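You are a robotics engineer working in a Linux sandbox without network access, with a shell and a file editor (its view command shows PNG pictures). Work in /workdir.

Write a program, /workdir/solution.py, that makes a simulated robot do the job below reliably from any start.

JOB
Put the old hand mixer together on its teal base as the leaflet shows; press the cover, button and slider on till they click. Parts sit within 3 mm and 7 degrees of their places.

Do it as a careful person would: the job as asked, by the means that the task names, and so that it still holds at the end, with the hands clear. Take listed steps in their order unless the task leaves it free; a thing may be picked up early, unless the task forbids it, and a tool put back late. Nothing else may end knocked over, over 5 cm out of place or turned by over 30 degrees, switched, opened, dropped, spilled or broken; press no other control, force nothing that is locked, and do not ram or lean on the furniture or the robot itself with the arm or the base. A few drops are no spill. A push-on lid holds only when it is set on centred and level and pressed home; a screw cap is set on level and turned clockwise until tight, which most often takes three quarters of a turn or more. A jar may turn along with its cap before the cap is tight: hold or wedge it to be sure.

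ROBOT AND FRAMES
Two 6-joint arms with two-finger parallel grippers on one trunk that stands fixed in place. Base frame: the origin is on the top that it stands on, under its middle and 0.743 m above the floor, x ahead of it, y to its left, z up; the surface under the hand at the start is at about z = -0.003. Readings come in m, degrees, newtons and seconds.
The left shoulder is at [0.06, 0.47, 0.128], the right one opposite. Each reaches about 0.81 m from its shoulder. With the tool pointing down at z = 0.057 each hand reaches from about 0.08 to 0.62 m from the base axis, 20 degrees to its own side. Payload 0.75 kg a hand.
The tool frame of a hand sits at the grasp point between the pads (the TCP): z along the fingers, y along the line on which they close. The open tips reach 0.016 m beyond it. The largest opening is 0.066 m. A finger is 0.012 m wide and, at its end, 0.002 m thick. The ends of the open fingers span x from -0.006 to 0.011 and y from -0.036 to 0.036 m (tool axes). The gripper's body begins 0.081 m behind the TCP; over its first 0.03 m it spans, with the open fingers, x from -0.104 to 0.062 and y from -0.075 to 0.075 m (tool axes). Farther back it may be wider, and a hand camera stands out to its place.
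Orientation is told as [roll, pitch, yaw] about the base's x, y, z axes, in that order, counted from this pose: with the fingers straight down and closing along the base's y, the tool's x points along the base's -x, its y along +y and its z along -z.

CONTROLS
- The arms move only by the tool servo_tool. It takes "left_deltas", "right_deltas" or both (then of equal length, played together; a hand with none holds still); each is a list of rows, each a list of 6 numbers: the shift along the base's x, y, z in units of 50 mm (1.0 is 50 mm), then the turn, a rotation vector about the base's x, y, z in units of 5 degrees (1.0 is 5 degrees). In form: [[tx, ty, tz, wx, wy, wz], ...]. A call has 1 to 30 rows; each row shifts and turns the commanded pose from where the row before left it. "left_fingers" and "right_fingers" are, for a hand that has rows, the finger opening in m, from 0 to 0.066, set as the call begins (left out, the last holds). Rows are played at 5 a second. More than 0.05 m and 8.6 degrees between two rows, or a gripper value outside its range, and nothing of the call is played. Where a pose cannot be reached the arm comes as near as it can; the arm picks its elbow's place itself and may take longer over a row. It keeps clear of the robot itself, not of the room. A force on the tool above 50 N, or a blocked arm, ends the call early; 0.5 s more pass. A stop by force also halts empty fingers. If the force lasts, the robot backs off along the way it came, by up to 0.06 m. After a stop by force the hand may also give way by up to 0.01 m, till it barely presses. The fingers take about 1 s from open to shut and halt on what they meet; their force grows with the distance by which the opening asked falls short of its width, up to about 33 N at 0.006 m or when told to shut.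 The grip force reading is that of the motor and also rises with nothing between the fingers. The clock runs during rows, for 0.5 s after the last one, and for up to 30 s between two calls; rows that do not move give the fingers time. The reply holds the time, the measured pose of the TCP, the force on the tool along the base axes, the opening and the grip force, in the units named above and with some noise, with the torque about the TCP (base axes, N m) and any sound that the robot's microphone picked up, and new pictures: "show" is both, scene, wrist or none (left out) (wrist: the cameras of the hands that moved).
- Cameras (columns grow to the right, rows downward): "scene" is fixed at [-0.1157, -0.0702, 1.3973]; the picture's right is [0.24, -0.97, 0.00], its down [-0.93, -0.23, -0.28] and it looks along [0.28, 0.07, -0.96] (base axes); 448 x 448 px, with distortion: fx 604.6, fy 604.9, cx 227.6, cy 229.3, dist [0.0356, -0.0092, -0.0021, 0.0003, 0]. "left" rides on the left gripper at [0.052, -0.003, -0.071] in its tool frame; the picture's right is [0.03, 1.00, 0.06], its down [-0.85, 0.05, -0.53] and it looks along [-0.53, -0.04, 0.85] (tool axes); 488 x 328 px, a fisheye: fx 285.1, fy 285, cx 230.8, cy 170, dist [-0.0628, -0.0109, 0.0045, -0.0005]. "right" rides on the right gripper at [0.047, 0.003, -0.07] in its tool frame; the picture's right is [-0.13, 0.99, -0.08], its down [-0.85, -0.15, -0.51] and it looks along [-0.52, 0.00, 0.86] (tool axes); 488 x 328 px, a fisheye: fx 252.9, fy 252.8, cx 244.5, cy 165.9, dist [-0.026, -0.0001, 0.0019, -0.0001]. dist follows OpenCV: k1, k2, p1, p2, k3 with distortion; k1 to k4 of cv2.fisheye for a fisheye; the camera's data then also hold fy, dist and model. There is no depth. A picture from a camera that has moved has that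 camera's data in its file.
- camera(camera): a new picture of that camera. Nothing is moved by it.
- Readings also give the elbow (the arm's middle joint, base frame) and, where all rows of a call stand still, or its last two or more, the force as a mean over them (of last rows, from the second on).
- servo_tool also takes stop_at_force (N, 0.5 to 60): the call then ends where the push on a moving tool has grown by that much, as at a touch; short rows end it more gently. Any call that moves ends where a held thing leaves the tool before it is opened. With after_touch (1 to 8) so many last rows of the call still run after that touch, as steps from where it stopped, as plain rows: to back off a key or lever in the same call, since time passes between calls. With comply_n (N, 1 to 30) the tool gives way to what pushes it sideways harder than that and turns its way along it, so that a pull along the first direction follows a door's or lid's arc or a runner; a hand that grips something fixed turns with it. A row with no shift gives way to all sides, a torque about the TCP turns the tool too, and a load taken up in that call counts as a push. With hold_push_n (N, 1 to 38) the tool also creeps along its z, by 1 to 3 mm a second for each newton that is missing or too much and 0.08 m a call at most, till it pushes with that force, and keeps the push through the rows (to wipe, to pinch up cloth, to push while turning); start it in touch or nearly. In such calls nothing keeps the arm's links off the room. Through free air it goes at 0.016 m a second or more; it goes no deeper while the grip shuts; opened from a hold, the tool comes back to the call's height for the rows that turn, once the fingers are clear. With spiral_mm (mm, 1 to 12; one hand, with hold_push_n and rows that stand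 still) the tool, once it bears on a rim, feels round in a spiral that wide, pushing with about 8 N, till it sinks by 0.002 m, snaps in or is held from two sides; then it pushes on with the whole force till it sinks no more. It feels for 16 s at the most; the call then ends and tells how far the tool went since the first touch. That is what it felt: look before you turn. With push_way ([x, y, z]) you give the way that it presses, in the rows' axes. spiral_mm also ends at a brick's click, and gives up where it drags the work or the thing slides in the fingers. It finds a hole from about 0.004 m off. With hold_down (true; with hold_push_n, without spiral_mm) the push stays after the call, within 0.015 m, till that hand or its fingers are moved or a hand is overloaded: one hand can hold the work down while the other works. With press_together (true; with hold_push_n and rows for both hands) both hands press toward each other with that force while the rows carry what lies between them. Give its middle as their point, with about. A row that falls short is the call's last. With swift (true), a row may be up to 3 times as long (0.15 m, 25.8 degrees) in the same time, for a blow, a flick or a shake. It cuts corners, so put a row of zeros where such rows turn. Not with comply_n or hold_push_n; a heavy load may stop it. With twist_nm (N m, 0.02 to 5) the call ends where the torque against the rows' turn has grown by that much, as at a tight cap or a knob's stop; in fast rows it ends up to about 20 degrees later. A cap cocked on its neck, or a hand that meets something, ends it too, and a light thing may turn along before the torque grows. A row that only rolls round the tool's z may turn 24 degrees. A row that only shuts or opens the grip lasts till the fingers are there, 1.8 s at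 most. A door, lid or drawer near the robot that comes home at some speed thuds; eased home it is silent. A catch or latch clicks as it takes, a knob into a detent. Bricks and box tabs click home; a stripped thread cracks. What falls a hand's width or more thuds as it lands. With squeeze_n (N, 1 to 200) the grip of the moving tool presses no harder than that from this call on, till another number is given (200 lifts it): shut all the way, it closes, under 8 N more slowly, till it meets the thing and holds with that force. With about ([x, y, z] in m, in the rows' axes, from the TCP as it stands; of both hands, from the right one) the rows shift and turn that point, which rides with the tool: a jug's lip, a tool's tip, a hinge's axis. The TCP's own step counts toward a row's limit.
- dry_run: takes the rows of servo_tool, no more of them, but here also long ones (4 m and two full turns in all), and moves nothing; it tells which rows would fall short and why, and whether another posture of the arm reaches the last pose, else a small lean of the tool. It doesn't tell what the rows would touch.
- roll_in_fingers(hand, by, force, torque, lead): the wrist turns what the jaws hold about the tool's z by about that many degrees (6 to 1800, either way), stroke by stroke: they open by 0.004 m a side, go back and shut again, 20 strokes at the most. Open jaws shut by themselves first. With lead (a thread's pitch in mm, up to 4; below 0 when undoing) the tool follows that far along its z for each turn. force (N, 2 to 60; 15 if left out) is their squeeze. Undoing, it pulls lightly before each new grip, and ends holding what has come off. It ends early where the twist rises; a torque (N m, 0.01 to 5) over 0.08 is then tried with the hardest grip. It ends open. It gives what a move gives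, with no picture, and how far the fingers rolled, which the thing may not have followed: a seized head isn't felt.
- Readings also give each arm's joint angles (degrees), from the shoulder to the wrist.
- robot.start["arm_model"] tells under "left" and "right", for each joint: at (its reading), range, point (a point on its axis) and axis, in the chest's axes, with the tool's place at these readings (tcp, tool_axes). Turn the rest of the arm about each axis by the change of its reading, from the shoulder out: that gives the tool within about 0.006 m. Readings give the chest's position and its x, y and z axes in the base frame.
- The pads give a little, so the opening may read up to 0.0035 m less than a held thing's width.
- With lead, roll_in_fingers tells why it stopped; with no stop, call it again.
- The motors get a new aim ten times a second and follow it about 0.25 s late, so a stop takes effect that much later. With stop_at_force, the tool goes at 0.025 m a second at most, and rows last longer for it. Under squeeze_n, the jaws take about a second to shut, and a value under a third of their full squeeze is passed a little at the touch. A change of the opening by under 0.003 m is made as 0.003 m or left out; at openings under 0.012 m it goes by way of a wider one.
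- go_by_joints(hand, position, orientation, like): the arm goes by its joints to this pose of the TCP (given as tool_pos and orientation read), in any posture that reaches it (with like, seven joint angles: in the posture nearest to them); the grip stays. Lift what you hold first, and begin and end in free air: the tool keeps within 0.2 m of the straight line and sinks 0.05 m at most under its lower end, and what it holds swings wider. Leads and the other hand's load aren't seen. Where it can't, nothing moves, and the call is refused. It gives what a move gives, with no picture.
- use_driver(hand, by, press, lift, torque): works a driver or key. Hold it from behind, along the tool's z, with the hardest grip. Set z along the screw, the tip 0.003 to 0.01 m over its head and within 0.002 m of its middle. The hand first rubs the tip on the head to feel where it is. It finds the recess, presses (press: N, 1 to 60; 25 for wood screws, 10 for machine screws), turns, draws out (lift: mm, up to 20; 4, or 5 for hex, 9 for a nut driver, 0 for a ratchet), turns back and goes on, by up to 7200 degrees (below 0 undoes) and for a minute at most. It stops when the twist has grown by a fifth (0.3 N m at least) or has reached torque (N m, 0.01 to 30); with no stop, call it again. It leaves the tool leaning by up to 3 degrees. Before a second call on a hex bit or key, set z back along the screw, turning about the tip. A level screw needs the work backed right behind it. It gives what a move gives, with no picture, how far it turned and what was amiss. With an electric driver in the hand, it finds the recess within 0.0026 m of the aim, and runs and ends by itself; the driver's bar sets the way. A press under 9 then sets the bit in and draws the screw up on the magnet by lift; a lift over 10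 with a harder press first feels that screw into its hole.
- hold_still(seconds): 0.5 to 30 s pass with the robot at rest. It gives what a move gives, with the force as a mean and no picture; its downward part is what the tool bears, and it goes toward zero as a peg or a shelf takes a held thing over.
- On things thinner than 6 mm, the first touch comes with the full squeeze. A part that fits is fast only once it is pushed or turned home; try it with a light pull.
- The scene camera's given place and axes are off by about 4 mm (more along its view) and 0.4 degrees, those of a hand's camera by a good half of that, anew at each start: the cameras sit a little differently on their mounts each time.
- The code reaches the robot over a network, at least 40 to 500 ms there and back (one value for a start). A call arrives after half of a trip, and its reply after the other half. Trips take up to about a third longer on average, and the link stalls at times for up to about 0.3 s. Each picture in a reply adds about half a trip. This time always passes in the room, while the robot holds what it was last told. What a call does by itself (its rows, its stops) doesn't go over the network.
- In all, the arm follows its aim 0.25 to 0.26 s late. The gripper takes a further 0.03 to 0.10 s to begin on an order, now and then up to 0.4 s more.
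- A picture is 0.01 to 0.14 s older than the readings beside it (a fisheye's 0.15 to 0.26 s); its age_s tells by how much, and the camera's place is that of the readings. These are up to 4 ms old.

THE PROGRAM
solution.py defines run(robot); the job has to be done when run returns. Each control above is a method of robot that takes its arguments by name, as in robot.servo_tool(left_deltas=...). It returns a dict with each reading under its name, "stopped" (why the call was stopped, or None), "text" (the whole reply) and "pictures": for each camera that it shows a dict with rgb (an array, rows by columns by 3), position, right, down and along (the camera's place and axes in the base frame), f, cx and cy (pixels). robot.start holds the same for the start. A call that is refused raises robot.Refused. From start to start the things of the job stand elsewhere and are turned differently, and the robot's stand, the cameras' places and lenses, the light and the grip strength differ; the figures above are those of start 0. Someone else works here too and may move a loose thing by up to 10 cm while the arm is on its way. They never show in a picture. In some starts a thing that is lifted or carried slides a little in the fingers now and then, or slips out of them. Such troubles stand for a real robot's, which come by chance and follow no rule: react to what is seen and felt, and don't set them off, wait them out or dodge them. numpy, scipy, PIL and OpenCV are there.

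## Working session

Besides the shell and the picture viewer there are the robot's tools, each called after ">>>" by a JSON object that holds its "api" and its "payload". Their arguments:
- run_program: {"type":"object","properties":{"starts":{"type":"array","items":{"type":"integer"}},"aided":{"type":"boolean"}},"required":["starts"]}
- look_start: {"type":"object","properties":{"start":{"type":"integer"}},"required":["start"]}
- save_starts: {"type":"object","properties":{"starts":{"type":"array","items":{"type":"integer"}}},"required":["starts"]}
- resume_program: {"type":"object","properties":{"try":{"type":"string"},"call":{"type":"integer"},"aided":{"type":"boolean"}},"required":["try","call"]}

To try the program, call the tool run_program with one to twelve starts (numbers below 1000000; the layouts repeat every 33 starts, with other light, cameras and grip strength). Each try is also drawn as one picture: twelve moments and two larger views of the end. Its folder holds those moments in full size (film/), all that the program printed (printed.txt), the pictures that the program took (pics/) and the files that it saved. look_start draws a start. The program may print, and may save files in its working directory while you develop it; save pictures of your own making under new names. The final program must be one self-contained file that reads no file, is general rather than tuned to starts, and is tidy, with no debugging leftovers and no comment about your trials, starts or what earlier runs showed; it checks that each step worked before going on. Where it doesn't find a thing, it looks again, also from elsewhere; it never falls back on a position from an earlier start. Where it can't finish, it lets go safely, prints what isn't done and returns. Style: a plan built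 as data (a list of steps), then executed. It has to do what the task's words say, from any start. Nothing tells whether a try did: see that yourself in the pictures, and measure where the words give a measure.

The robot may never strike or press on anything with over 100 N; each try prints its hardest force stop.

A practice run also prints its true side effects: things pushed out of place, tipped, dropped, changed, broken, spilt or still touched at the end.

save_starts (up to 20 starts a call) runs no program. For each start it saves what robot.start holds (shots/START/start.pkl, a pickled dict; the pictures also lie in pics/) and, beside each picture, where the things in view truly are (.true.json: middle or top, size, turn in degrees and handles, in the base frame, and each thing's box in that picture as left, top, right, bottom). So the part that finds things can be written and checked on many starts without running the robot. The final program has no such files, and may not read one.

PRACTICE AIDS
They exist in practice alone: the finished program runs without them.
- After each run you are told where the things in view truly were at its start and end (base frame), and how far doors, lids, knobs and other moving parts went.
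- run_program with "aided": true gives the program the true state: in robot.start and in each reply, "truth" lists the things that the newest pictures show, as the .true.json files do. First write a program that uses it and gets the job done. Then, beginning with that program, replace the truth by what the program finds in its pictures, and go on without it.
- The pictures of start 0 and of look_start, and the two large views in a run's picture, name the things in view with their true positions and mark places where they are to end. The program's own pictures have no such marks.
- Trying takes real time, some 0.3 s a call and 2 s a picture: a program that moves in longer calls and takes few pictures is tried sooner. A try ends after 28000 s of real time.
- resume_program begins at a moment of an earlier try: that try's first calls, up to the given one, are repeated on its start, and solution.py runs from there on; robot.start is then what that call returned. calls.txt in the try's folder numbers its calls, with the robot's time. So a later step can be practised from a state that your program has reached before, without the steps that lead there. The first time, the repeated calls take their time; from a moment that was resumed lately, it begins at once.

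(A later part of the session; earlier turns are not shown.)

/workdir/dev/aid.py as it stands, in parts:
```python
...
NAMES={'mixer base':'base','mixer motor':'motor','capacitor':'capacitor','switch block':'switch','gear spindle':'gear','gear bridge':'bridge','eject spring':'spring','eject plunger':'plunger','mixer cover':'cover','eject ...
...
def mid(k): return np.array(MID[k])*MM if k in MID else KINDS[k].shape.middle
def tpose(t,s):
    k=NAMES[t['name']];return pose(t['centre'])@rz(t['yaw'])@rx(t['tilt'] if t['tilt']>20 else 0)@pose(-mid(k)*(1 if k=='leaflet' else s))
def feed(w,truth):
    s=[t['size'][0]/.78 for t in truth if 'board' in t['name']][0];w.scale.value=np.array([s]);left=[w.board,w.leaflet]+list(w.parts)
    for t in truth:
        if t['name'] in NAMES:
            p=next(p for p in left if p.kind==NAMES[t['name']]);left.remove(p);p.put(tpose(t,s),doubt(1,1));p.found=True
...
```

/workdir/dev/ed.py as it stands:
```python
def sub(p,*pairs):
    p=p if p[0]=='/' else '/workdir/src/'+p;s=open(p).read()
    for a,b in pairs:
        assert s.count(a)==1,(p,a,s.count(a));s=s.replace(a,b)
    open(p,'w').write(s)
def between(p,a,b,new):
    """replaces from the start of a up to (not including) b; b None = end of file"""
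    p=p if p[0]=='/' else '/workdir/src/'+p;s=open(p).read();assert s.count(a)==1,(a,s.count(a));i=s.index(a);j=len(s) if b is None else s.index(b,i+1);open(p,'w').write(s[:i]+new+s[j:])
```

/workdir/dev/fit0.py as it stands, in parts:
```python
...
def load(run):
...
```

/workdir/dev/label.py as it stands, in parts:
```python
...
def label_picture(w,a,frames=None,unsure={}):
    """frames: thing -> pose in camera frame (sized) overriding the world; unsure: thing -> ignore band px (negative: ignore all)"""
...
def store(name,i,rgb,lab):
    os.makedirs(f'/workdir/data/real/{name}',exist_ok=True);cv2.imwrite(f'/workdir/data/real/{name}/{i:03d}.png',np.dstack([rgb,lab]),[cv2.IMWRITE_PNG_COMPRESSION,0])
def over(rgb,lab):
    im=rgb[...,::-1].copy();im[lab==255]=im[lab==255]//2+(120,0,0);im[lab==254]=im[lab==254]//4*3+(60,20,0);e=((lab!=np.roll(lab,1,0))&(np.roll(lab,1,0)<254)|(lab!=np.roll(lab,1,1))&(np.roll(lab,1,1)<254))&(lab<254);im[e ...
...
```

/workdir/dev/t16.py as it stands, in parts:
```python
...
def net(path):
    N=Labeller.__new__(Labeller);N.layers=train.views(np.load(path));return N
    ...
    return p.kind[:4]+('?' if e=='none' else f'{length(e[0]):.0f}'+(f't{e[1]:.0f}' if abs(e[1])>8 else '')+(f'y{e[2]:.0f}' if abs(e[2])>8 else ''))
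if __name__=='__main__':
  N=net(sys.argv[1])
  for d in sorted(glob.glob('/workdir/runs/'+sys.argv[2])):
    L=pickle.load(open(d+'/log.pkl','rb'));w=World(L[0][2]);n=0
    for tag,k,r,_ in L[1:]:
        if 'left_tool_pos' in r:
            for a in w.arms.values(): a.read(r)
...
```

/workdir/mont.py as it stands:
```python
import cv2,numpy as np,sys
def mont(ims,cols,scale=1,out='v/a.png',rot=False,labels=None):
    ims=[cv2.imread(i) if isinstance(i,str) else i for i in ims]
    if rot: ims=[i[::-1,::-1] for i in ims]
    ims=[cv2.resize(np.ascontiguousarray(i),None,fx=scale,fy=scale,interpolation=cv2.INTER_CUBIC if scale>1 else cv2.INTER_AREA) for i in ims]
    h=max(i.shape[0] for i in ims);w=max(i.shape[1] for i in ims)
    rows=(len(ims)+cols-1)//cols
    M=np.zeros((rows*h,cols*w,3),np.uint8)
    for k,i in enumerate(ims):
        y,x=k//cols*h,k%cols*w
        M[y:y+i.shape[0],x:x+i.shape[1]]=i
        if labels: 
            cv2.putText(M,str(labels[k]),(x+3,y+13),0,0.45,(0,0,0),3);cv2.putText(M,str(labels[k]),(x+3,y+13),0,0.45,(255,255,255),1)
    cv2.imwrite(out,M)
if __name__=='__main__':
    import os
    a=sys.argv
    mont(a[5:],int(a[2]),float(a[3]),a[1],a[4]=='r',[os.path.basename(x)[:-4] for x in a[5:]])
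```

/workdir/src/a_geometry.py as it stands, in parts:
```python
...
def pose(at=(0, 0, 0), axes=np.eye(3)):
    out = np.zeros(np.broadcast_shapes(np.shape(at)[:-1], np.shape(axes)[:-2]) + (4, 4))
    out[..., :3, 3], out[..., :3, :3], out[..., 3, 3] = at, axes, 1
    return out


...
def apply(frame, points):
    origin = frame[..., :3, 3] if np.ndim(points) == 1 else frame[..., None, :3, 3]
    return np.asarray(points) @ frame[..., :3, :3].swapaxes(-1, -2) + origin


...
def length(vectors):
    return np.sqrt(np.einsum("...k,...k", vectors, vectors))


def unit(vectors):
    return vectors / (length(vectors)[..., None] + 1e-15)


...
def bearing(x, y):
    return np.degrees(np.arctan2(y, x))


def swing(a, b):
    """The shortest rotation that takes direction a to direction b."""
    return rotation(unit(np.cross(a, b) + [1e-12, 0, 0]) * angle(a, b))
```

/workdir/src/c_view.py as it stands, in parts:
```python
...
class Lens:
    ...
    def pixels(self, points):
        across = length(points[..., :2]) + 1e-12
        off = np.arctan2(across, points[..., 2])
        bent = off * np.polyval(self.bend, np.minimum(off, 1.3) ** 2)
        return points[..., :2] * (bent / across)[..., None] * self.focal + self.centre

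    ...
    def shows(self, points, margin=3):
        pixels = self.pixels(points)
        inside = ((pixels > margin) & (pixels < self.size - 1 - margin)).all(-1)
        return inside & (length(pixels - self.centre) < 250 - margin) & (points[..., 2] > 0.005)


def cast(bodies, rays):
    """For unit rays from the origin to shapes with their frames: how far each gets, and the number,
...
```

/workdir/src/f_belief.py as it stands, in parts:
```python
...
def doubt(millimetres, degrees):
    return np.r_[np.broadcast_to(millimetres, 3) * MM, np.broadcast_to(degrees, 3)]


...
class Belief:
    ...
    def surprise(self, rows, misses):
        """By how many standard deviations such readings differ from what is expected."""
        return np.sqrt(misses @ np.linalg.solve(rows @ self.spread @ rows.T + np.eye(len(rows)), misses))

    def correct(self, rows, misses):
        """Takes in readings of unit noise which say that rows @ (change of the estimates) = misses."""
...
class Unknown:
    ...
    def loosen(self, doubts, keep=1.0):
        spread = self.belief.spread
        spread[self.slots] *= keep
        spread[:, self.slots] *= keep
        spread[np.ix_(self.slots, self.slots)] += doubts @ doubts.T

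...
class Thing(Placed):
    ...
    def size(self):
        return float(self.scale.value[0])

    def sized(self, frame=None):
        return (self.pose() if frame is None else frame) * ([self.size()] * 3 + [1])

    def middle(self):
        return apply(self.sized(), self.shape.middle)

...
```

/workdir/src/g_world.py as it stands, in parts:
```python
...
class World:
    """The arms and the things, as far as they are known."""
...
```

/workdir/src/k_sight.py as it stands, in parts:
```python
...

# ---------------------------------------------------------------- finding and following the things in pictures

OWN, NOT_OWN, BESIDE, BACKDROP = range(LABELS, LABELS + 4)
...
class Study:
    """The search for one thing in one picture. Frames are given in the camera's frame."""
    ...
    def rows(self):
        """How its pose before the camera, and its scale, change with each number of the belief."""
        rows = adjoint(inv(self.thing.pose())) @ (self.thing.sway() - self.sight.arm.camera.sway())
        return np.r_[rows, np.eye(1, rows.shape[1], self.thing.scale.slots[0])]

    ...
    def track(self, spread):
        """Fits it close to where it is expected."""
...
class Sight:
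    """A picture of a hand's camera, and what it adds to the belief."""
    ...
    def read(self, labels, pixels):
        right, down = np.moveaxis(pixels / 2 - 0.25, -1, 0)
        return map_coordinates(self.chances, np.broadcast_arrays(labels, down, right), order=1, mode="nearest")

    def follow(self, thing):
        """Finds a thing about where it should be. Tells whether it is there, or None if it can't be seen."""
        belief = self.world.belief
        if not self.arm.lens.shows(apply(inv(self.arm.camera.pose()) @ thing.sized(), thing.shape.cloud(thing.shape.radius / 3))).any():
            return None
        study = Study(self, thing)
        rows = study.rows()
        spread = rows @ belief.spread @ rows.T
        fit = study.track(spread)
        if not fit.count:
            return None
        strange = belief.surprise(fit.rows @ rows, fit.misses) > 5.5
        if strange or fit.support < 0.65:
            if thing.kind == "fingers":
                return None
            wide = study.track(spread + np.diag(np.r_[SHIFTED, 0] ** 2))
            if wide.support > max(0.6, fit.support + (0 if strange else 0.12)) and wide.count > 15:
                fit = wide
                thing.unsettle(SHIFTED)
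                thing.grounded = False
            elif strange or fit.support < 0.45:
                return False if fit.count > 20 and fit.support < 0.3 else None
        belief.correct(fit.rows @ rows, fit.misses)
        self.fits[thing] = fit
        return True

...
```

View /workdir/v/a.png

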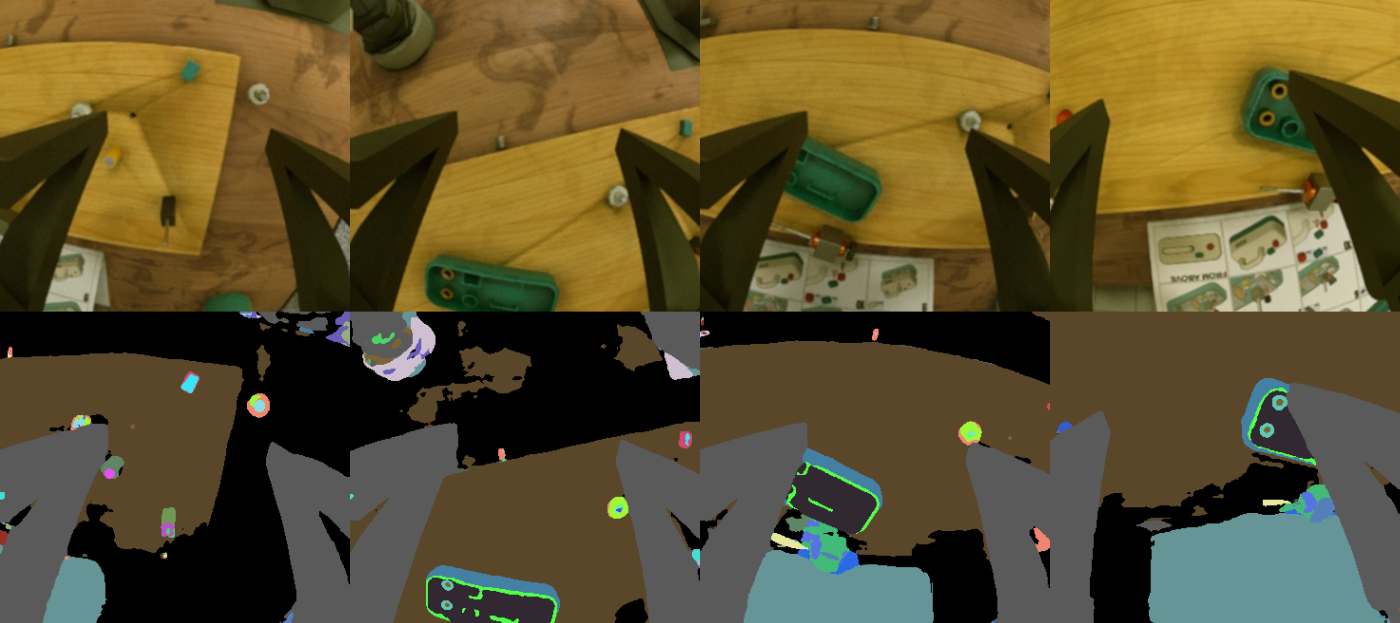

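```bash
cd /workdir && cat > dev/autolabel.py <<'EOF'
"""dev: labels the pictures of aided runs from truth + fitted calibration. usage: autolabel.py weights rundirs..."""
from label import *
from k_sight import *
from t16 import net
import glob
cv2.setNumThreads(1)
def shots(d):
    L=pickle.load(open(d+'/log.pkl','rb'));last=L[0][2];out=[]
    for n,(tag,k,r,_) in enumerate(L[1:],1):
        if 'left_tool_pos' in r: last=r
        out+=[(h,p['rgb'],last,r['truth'],n,tag) for h,p in r.get('pictures',{}).items() if h!='scene']
    return L[0][2],out
def segments(w,start,S):
    """per picture: part -> segment (dict with truth list, pictures)"""
    cur={};per=[]
    for i,T in enumerate([start['truth']]+[s[3] for s in S]):
        for name,kind in NAMES.items():
            ts=[t for t in T if t['name']==name];ps=[p for p in w.parts if p.kind==kind]
            if not ps or not ts: continue
            ps=min(itertools.permutations(ps,len(ts)),key=lambda q:sum(length(np.subtract(cur[p]['t']['centre'],t['centre']))**.5 if p in cur else .15 for p,t in zip(q,ts)))
            for p,t in zip(ps,ts):
                o=cur.get(p,{}).get('t')
                if not o or abs(np.subtract(o['centre'],t['centre'])).sum()>.0015 or abs(o['tilt']-t['tilt'])>1 or (p.turns is not ROUND and abs(o['yaw']-t['yaw'])>(p.shape.radius<.05)):
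                    cur[p]=dict(t=t,pics=[],part=p)
                    if not o:
                        for x in per: x[p]=cur[p]
                if i: cur[p]['pics'].append(i-1)
        per.append(dict(cur))
    return per[1:]
def options(p,t,s):
    out=[]
    for az in range(0,360,10 if t['tilt']>12 else 45):
        f=rz(az)@ry(t['tilt']);sp=np.arange(0,360,1.)
        if p.turns is ROUND: out.append(f);continue
        if t['tilt']>60 and p.kind not in('cover','motor'): out+=list(f@rz(range(0,360,90 if t['tilt'] in(89,90,91) else 15)));continue
        x=(f@rz(sp))[:,:2,0];out.append(f@rz(sp[abs((bearing(*x.T)-t['yaw']+180)%360-180).argmin()]))
    if t['tilt']>177: out=[rz(t['yaw'])@rx(180)]
    return pose(t['centre'])@np.array(out)@pose(-mid(p.kind)*s)
def solve(N,d):
    start,S=shots(d);w=World(start);feed(w,start['truth']);s=w.base.size();w.scale.loosen(np.eye(1)*1e-3,0);per=segments(w,start,S);cams={};C={};w.board.put(w.board.value,doubt(0,0))
    def sight(i,rough):
        h,rgb,r,*_=S[i]
        for a in w.arms.values(): a.read(r)
        return Sight(w,w.arms[h],N(rgb),rough)
    for ps in(0,1,2):
        now={}
        for i in range(len(S)):
            if ps==0 and i>40: break
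            X=sight(i,(4,1.5,1)[ps])
            for p in w.parts:
                g=per[i].get(p);p.found=bool(g) and(ps>0 or g['t']['tilt']<2)
                if p.found and now.get(p) is not g:
                    t=g['t'];now[p]=g;p.put(g.get('pose',tpose(t,s)),doubt((.6,.4,.2)[ps],.4 if t['tilt']<1 or ps==2 else min(t['tilt'],4)))
            if X.arm.opening>.0656 and ps<2 and i<40: X.follow(w.fingers[X.arm])
            res={}
            for p in w.parts:
                if p.found and i in per[i][p]['pics']:
                    st=Study(X,p);rows=st.rows();f=st.track(rows@w.belief.spread@rows.T)
                    if f.count:
                        su=w.belief.surprise(f.rows@rows,f.misses);res[p]=(f.support,su,f.count)
                        if f.support>.5 and su<6: w.belief.correct(f.rows@rows,f.misses)
            if ps==1:
                for p,g in now.items(): g['pose']=p.pose()
            if ps==2: yield w,X,i,S[i],res,per[i]
        if ps==0:
            for i,x in enumerate(S): w.arms[x[0]].read(x[2]);cams[i]=w.arms[x[0]].camera.pose()
            for g in {id(g):g for x in per for g in x.values()}.values():
                t,p=g['t'],g['part']
                if t['tilt']>2:
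                    F=options(p,t,s);sc=np.zeros(len(F));g['sure']=0
                    for i in sorted(g['pics'],key=lambda i:length(cams[i][:3,3]-t['centre']))[:5]:
                        X=sight(i,1);E=inv(cams[i]);m=apply(E,np.array(t['centre']));gr=np.moveaxis(np.indices((21,21))-10,0,-1).reshape(-1,2)*p.shape.radius/10
                        rays=unit(m+gr@swing(UP,m).T[:2]);rays=rays[X.arm.lens.shows(rays)];px=X.arm.lens.pixels(rays);Study(X,p);gain=X.read(OWN,px)/2-1.5*X.read(BACKDROP,px)
                        for k,f in enumerate(F): _,b,l,_=cast([(p.shape,E@p.sized(f))],rays);sc[k]+=((X.read(l,px)+gain)*(b==0)).sum()/length(m)
                        g['sure']+=X.read(OWN,px).sum()/length(m)
                    g['pose']=F[sc.argmax()];g['sure']=sc.max()/(g['sure']+100)
if __name__=='__main__':
    N=net(sys.argv[1])
    for d in sys.argv[2:]:
        name=os.path.basename(d.rstrip('/'));sup=[];bad=0;os.system(f'rm -rf /workdir/data/real/{name}')
        for w,X,i,x,res,seg in solve(N,d):
            un={}
            for p,g in seg.items():
                r=res.get(p,(.5,0,0))
                if g['t']['tilt']>2 and(g['sure']<.5 or r[0]<.45): un[p]=-12
                elif i not in g['pics'] and not(g['pics'] and min(g['pics'])<i<max(g['pics'])): un[p]=-12
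                elif r[1]>5 and r[2]>15: un[p]=2
            bad+=sum(p in res for p in un);sup+=list(res.values());store(name,i,x[1],label_picture(w,X.arm,unsure=un))
        sup=np.array(sup);print(name,i+1,'support',np.percentile(sup[:,0]*100,[10,50,90]),'surprise',np.percentile(sup[:,1],[50,90,99]),'unsure',bad,'/',len(sup),*[a.offsets.value for a in w.arms.values()],flush=True)
        pickle.dump({h:(a.stand.value,a.offsets.value,a.camera.value) for h,a in w.arms.items()},open(d+'/cal.pkl','wb'))
EOF
cat > dev/vl.py <<'EOF'
"""view labelled pictures: vl.py dir:idx ..."""
from label import *
from mont import mont
import glob
ims=[]
for a in sys.argv[1:]:
    d,i=a.split(':');o=cv2.imread(glob.glob(f'/workdir/data/real/*{d}/{int(i):03d}.png')[0],-1);ims.append(over(o[...,:3],o[...,3]))
mont(ims,3,1,labels=sys.argv[1:])
EOF
(time python3 dev/autolabel.py data/w1.npy runs/018_start1{02,03,14,21} ) > /tmp/a1 2>&1 & python3 dev/autolabel.py data/w1.npy runs/018_start1{23,24,26,31}; wait; cat /tmp/a1; python3 dev/vl.py 102:1 102:22 103:25 114:30 121:40 123:21
```

```text
018_start123 59 support [10.3 55.4 80.8] surprise [1.6 2.6 4. ] unsure 45 / 281 [ 0.  -0.7  0.5  0.2 -0.5 -0.5] [ 0.5 -0.  -0.  -1.7 -1.7 -0.7]
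018_start124 63 support [ 0.2 47.4 79.6] surprise [1.5 2.3 3.8] unsure 73 / 300 [-1.3  0.   0.1  3.7  2.3 -0.6] [ 0.2 -0.1  0.2 -0.9 -2.2  2.8]
018_start126 63 support [ 1.  49.4 82.8] surprise [1.5 2.3 3.1] unsure 40 / 275 [ 0.  -0.1 -0.1 -0.2  0.9  0.4] [ 0.5 -0.1  0.3 -1.2 -0.2 -0.8]
018_start131 61 support [ 0.  40.9 77.1] surprise [1.4 2.4 3.1] unsure 49 / 281 [ 0.6  0.2  0.2 -2.1  2.   3.1] [-0.4 -0.   0.   0.7 -0.5  0.9]
018_start102 63 support [ 4.6 52.9 76. ] surprise [1.5 2.3 3.2] unsure 49 / 312 [-0.7 -0.3 -0.1  2.4 -1.8 -4.5] [-0.1 -0.3  0.5  0.6 -0.2 -1.6]
018_start103 63 support [ 4.8 48.6 79.7] surprise [1.6 2.4 3.2] unsure 39 / 285 [ 0.6 -0.5  0.3 -1.4 -3.3 -1.4] [-0.5  0.3  0.   1.2 -0.5 -0.1]
018_start114 62 support [ 1.7 56.7 79.3] surprise [1.6 2.5 3.3] unsure 40 / 297 [ 1.1  0.3  0.1 -3.3  1.8  2.1] [ 0.6  0.1 -0.3 -1.7  1.  -0.8]
018_start121 62 support [ 0.8 51.9 79.1] surprise [1.5 2.4 3.4] unsure 59 / 305 [-0.6 -0.5  0.5  2.1  0.6 -1.8] [ 0.3  0.   0.1 -1.   0.8 -2.6]

real	1m18.457s
user	1m17.205s
sys	0m0.276s
```

View /workdir/v/a.png

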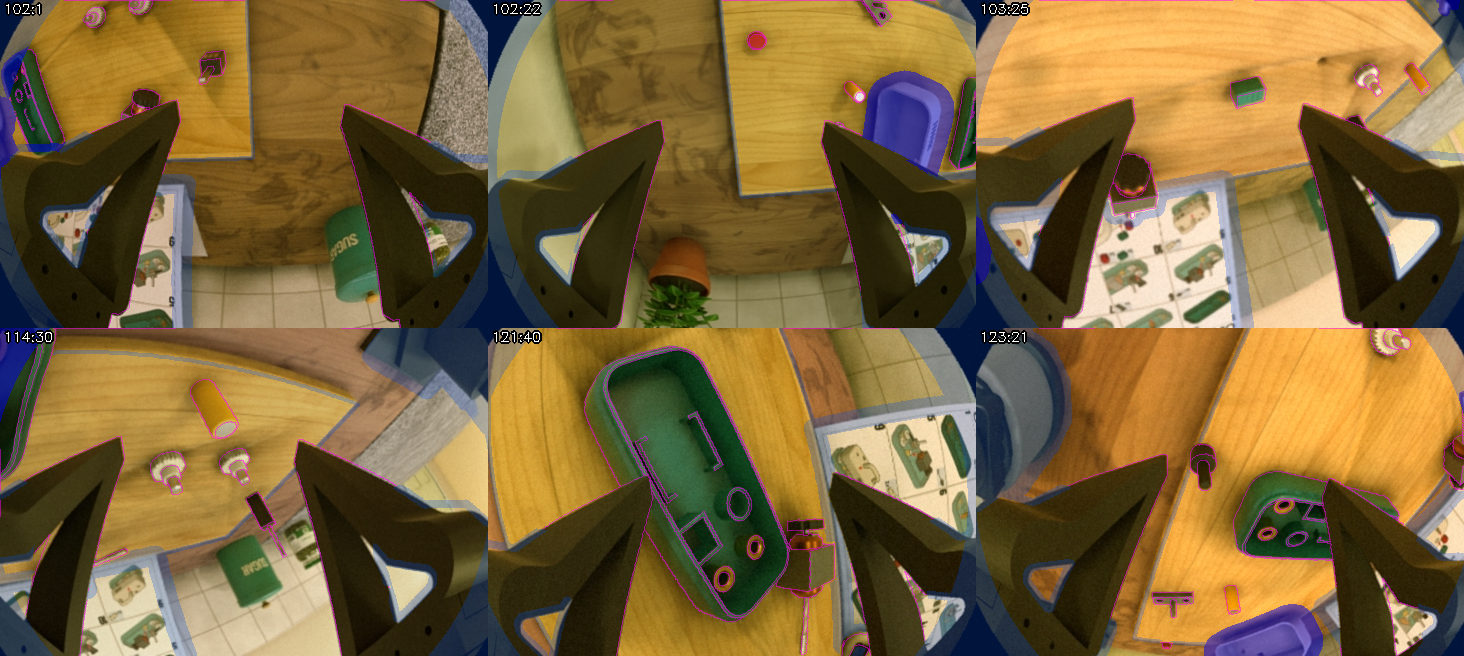

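```bash
cd /workdir && python3 - <<'EOF'
import sys;sys.path.insert(0,'dev')
from ed import *
sub('/workdir/dev/autolabel.py',
("if g['t']['tilt']>2 and(g['sure']<.5 or r[0]<.45): un[p]=-12","if g['t']['tilt']>2 and g['sure']<.15: un[p]=-12"),
("            bad+=sum(p in res for p in un);sup+=list(res.values());store(name,i,x[1],label_picture(w,X.arm,unsure=un))\n",
"""            bad+=sum(p in res for p in un);sup+=list(res.values());lab=label_picture(w,X.arm,unsure=un);store(name,i,x[1],lab)
            for p,r in res.items():
                g=seg[p]
                if g['t']['tilt']>2 and r[2]>g.get('best',0):
                    g['best']=r[2];m=apply(inv(X.arm.camera.pose()),p.middle());k=int(p.shape.radius/length(m)*600)+10
                    crops[id(g)]=(cv2.resize(cv2.getRectSubPix(over(x[1],lab),(k,k),X.arm.lens.pixels(m)),(180,180)),f"{name[9:]} {p.kind[:4]} {g['sure']:.1f} {r[0]:.1f}")
        pickle.dump(list(crops.values()),open(d+'/crops.pkl','wb'))
"""),("sup=[];bad=0;","sup=[];bad=0;crops={};"))
EOF
cat > dev/crops.py <<'EOF'
import sys,pickle;sys.path.insert(0,'/workdir')
from mont import mont
C=[c for d in sys.argv[1:] for c in pickle.load(open(d+'/crops.pkl','rb'))][:48];mont([c[0] for c in C],8,labels=[c[1] for c in C])
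EOF
python3 dev/autolabel.py data/w1.npy runs/018_start1{02,03,14,21} > /tmp/a1 2>&1 & python3 dev/autolabel.py data/w1.npy runs/018_start1{23,24,26,31} | cut -c1-90; wait; cut -c1-90 /tmp/a1; python3 dev/crops.py runs/018_*/
```

```text
018_start123 59 support [10.3 55.4 80.8] surprise [1.6 2.6 4. ] unsure 12 / 281 [ 0.  -0.7
018_start124 63 support [ 0.2 47.4 79.6] surprise [1.5 2.3 3.8] unsure 0 / 300 [-1.3  0.  
018_start126 63 support [ 1.  49.4 82.8] surprise [1.5 2.3 3.1] unsure 27 / 275 [ 0.  -0.1
018_start131 61 support [ 0.  40.9 77.1] surprise [1.4 2.4 3.1] unsure 0 / 281 [ 0.6  0.2 
018_start102 63 support [ 4.6 52.9 76. ] surprise [1.5 2.3 3.2] unsure 0 / 312 [-0.7 -0.3 
018_start103 63 support [ 4.8 48.6 79.7] surprise [1.6 2.4 3.2] unsure 0 / 285 [ 0.6 -0.5 
018_start114 62 support [ 1.7 56.7 79.3] surprise [1.6 2.5 3.3] unsure 0 / 297 [ 1.1  0.3 
018_start121 62 support [ 0.8 51.9 79.1] surprise [1.5 2.4 3.4] unsure 17 / 305 [-0.6 -0.5
```

View /workdir/v/a.png

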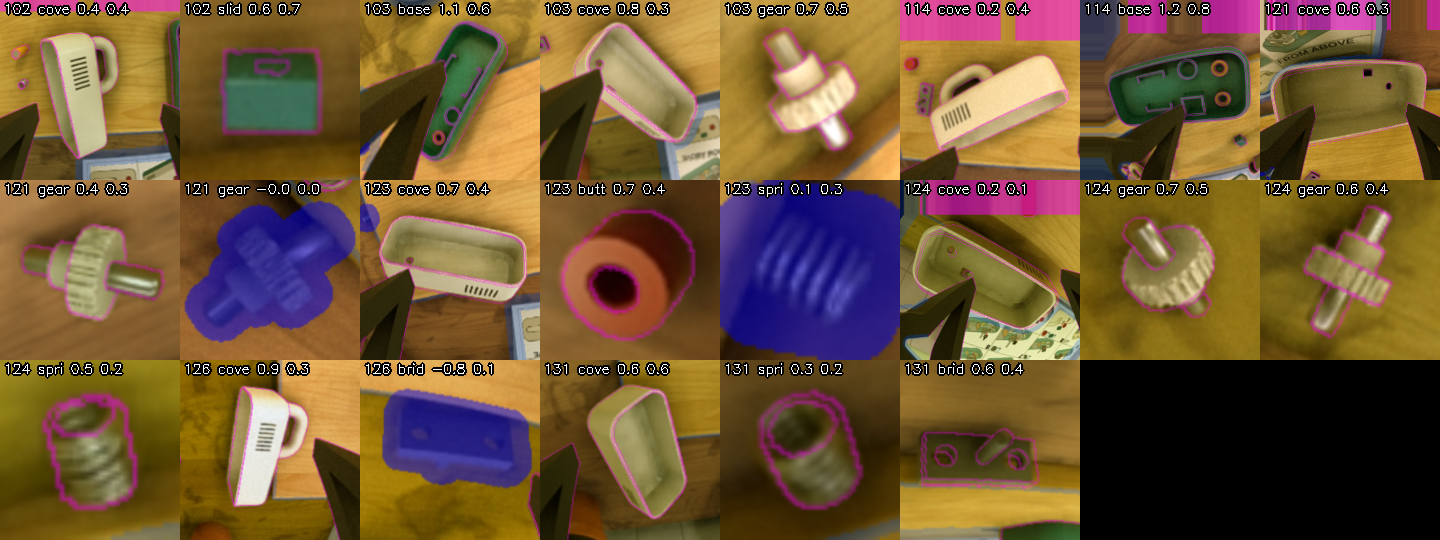

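```bash
cd /workdir && python3 - <<'EOF'
import sys;sys.path.insert(0,'dev')
from ed import *
P='/workdir/dev/autolabel.py'
between(P,"def options(","def solve(",'''def options(p,t,s):
    out=[];tl=t['tilt'];sp=np.arange(0,360,.5)
    if tl>177: out=[rz(t['yaw'])@rx(180)]
    elif p.turns is ROUND: out=rz(range(0,360,5 if tl>12 else 30))@ry(tl)
    else:
        for az in t['yaw']+(np.arange(0,360,10) if tl<60 else np.add.outer([90,-90],[0,-2,2,-4,4,-7,7,-10,10,-15,15,-20,20] if p.kind=='cover' else [0]).ravel()):
            f=rz(az)@ry(tl);x=(f@rz(sp))[:,:2,0];out.append(f@rz(sp[abs((bearing(*x.T)-t['yaw']+180)%360-180).argmin()]) if(az-t['yaw'])%180!=90 else rz(t['yaw'])@rx(tl*(1 if(az-t['yaw'])%360>180 else -1)))
        if tl>=60 and p.kind!='cover': out+=[rz(t['yaw']+a+(b if abs(tl-90)<3 else 0))@ry(k*tl) for a in(0,180) for k in(1,-1) for b in(range(0,180,6) if abs(tl-90)<3 else[0])]
    return pose(t['centre'])@np.array(out)@pose(-mid(p.kind)*s)
''')
sub(P,("if f.support>.5 and su<6","if f.support>.4 and su<5"),("else min(t['tilt'],4)","else min(t['tilt'],2)"))
EOF
python3 dev/autolabel.py data/w1.npy runs/018_start1{02,03,14,21} runs/011_start{24,5} > /tmp/a1 2>&1 & python3 dev/autolabel.py data/w1.npy runs/018_start1{23,24,26,31} runs/011_start32 runs/007_start12 2>&1| cut -c1-90; wait; cut -c1-90 /tmp/a1; python3 dev/crops.py runs/018_*/ runs/011_*/ runs/007*/
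```

```text
018_start123 59 support [10.8 55.4 80.5] surprise [1.6 2.4 3.9] unsure 10 / 280 [ 0.1 -0.6
018_start124 63 support [ 0.3 47.6 79.6] surprise [1.5 2.3 3. ] unsure 0 / 301 [-1.2  0.1 
018_start126 63 support [ 1.4 49.1 82.1] surprise [1.5 2.2 3.1] unsure 27 / 274 [ 0.  -0.1
018_start131 61 support [ 0.  40.9 77. ] surprise [1.4 2.3 3. ] unsure 0 / 282 [ 0.5  0.4 
011_start32 9 support [ 9.4 44.8 70. ] surprise [1.4 2.  2.3] unsure 4 / 22 [ 0.6  0.1  0.
007_start12 21 support [ 0.  27.  68.4] surprise [1.  1.9 2.3] unsure 0 / 71 [ 0.3 -0.1 -0
018_start102 63 support [ 4.3 52.7 76.3] surprise [1.5 2.3 3.3] unsure 0 / 312 [-0.7 -0.2 
018_start103 63 support [ 5.4 48.4 80. ] surprise [1.6 2.4 3.2] unsure 0 / 285 [ 0.6 -0.4 
018_start114 62 support [ 0.6 56.4 79.2] surprise [1.6 2.5 3.5] unsure 0 / 299 [ 1.1  0.3 
018_start121 62 support [ 0.6 51.5 78.5] surprise [1.5 2.3 3.1] unsure 16 / 306 [-0.6 -0.4
011_start24 8 support [ 1.6 41.3 89.2] surprise [1.6 2.  2.3] unsure 6 / 24 [0. 0. 0. 0. 0
011_start5 9 support [13.9 41.1 67.5] surprise [1.6 2.3 2.5] unsure 0 / 18 [-1.3  0.2 -0.1
```

View /workdir/v/a.png

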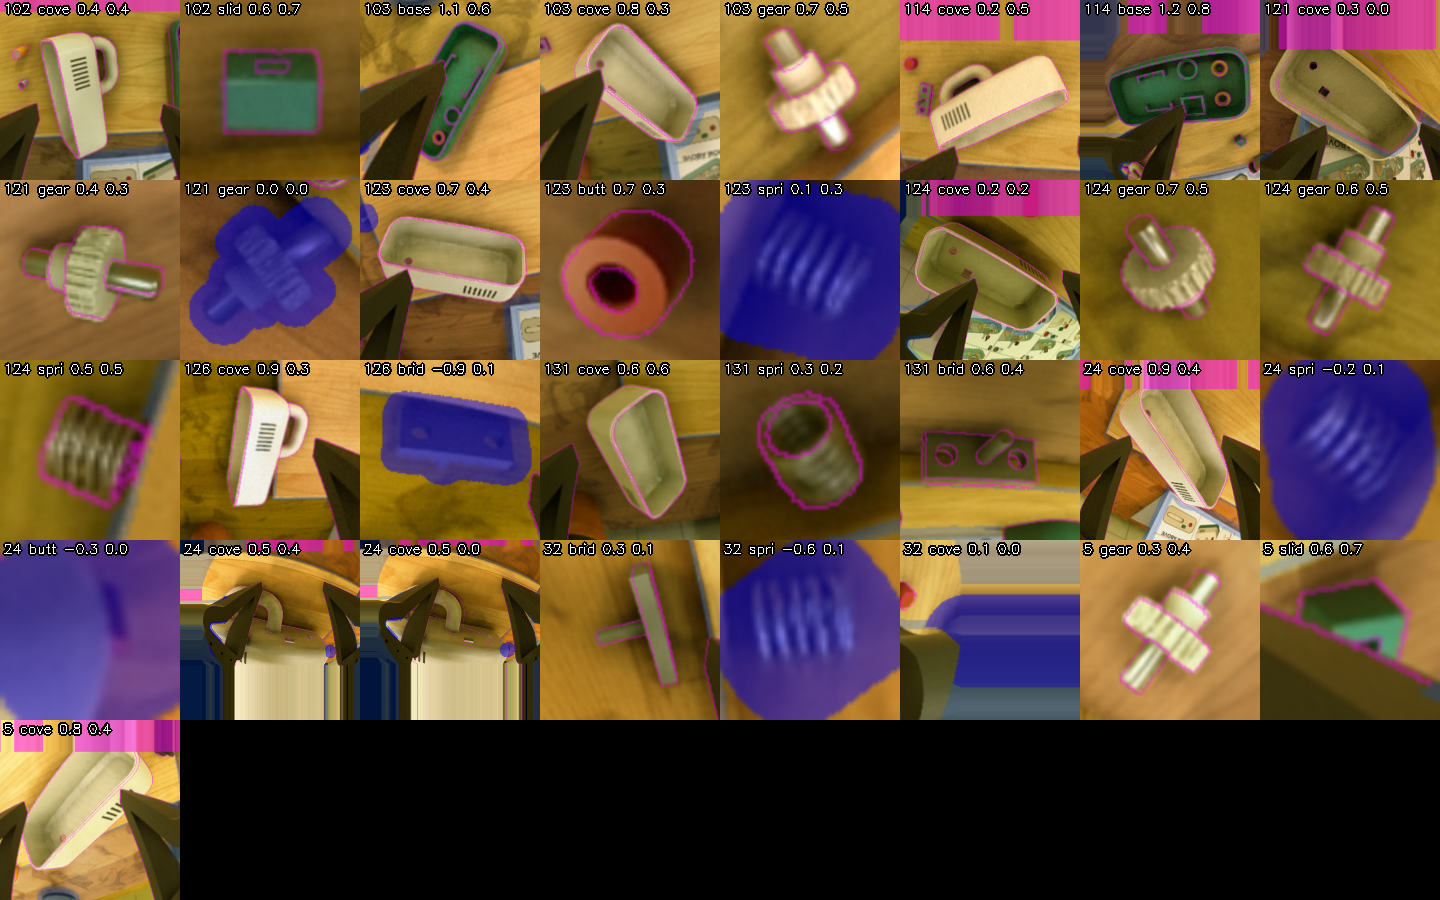

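```bash
cd /workdir
python3 dev/train.py data/w2.npy 9000 0.005 data/w1.npy 0.5 > /tmp/t1 2>&1; tail -n 2 /tmp/t1;  python3 dev/autolabel.py data/w2.npy runs/018_start1{02,03,14,21} runs/011_start{24,5} > /tmp/a1 2>&1 & python3 dev/autolabel.py data/w2.npy runs/018_start1{23,24,26,31} runs/011_start32 runs/007_start12 2>&1| cut -c1-90; wait; cut -c1-90 /tmp/a1;python3 dev/t16.py data/w2.npy 018_start102
```

```text
Still running in the background as job /tmp/bash_jobs.1000/9e42d05689ae (pid 5940).
```

```bash
sleep 30; cat /tmp/bash_jobs.1000/9e42d05689ae/stdout /tmp/bash_jobs.1000/9e42d05689ae/stderr
```

```text
8000 [0.573 0.359] 1055
9000 [0.55  0.339] 1177
018_start123 59 support [33.1 72.8 87.7] surprise [1.4 2.2 3. ] unsure 10 / 281 [ 0.  -0.7
018_start124 63 support [23.5 67.  86.4] surprise [1.4 2.  2.9] unsure 0 / 300 [-1.2  0.1 
018_start126 63 support [ 8.3 66.3 89.5] surprise [1.4 2.2 2.9] unsure 27 / 278 [ 0.1  0.1
018_start131 61 support [13.5 63.9 85.2] surprise [1.5 2.1 3. ] unsure 9 / 281 [ 0.6  0.4 
011_start32 9 support [ 0.  64.1 95.9] surprise [1.2 2.3 2.4] unsure 3 / 21 [ 0.7 -0.2 -0.
007_start12 21 support [49.3 66.8 82.8] surprise [1.2 1.5 1.9] unsure 0 / 70 [ 0.4 -0.1 -0
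018_start102 63 support [34.1 68.  84.5] surprise [1.5 2.1 3. ] unsure 0 / 311 [-0.7 -0.1 
018_start103 63 support [33.  69.1 87.1] surprise [1.5 2.2 3.1] unsure 0 / 284 [ 0.6 -0.3 
018_start114 62 support [31.4 73.8 87.9] surprise [1.5 2.2 2.9] unsure 0 / 299 [ 1.1  0.4 
018_start121 62 support [ 9.2 68.7 86.9] surprise [1.4 2.1 3.1] unsure 0 / 306 [-0.6 -0.5 
011_start24 8 support [ 7.  62.9 88. ] surprise [1.5 2.  2.4] unsure 4 / 22 [0. 0. 0. 0. 0
011_start5 9 support [24.7 63.7 76.7] surprise [1.2 1.9 2.1] unsure 0 / 19 [-0.7  0.2 -0.3
1 l 0.3s s=0.965 fing?/.8 moto26t88/.9 swit16/.8 gear28t9/.8 gear22t12/.8
2 l 0.3s s=0.960 fing?/.8 swit8/.8 gear15t9/.5 gear5/.7 base11/.7 slid23/.8
3 l 0.2s s=0.927 fing?/.9 base7/.7 moto6t89/.5 slid5/.7 gear5t8/.7 gear6/.7 plun13/.8
4 l 0.3s s=0.932 fing?/.9 base7/.8 swit5/.6 plun8/.8 gear5/.7 gear6/.7 cove10/.8 moto8/.8
5 l 0.1s s=0.936 fing?/.7 base7/.7 cove9/.6 moto7/.7 swit6/.7
6 l 0.1s s=0.939 fing?/.8 base6/.6 moto7/.7
7 r 0.4s s=0.939 fing?/.8 brid15t13/.7 butt5/.8 capa19/.9
8 r 0.2s s=0.940 fing?/.8 base4/.6 cove6/.6 brid7t9/.8 butt6/.8 capa16/.8
9 r 0.1s s=0.941 fing?/.9 base3/.7 cove5/.7 brid6/.6 butt9/.8 slid2/.8
10 r 0.1s s=0.944 fing?/.9 base3/.7 cove4/.7 moto4/.7 brid4/.6 butt6/.8 capa5/.8 gear4/.8 gear3/.7
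11 r 0.1s s=0.945 fing?/.9 base3/.8 cove4/.7 moto5/.7 capa4/.7
12 r 0.1s s=0.943 fing?/.8 base2/.5 cove4/.5 capa4/.8
[0.9435897435897436] ['spring'] [array([-1. , -0.1, -0.2,  2.3, -1.9, -4.3]), array([-0.2, -0.1,  0.2,  0.4,  0.2, -1.3])]
```

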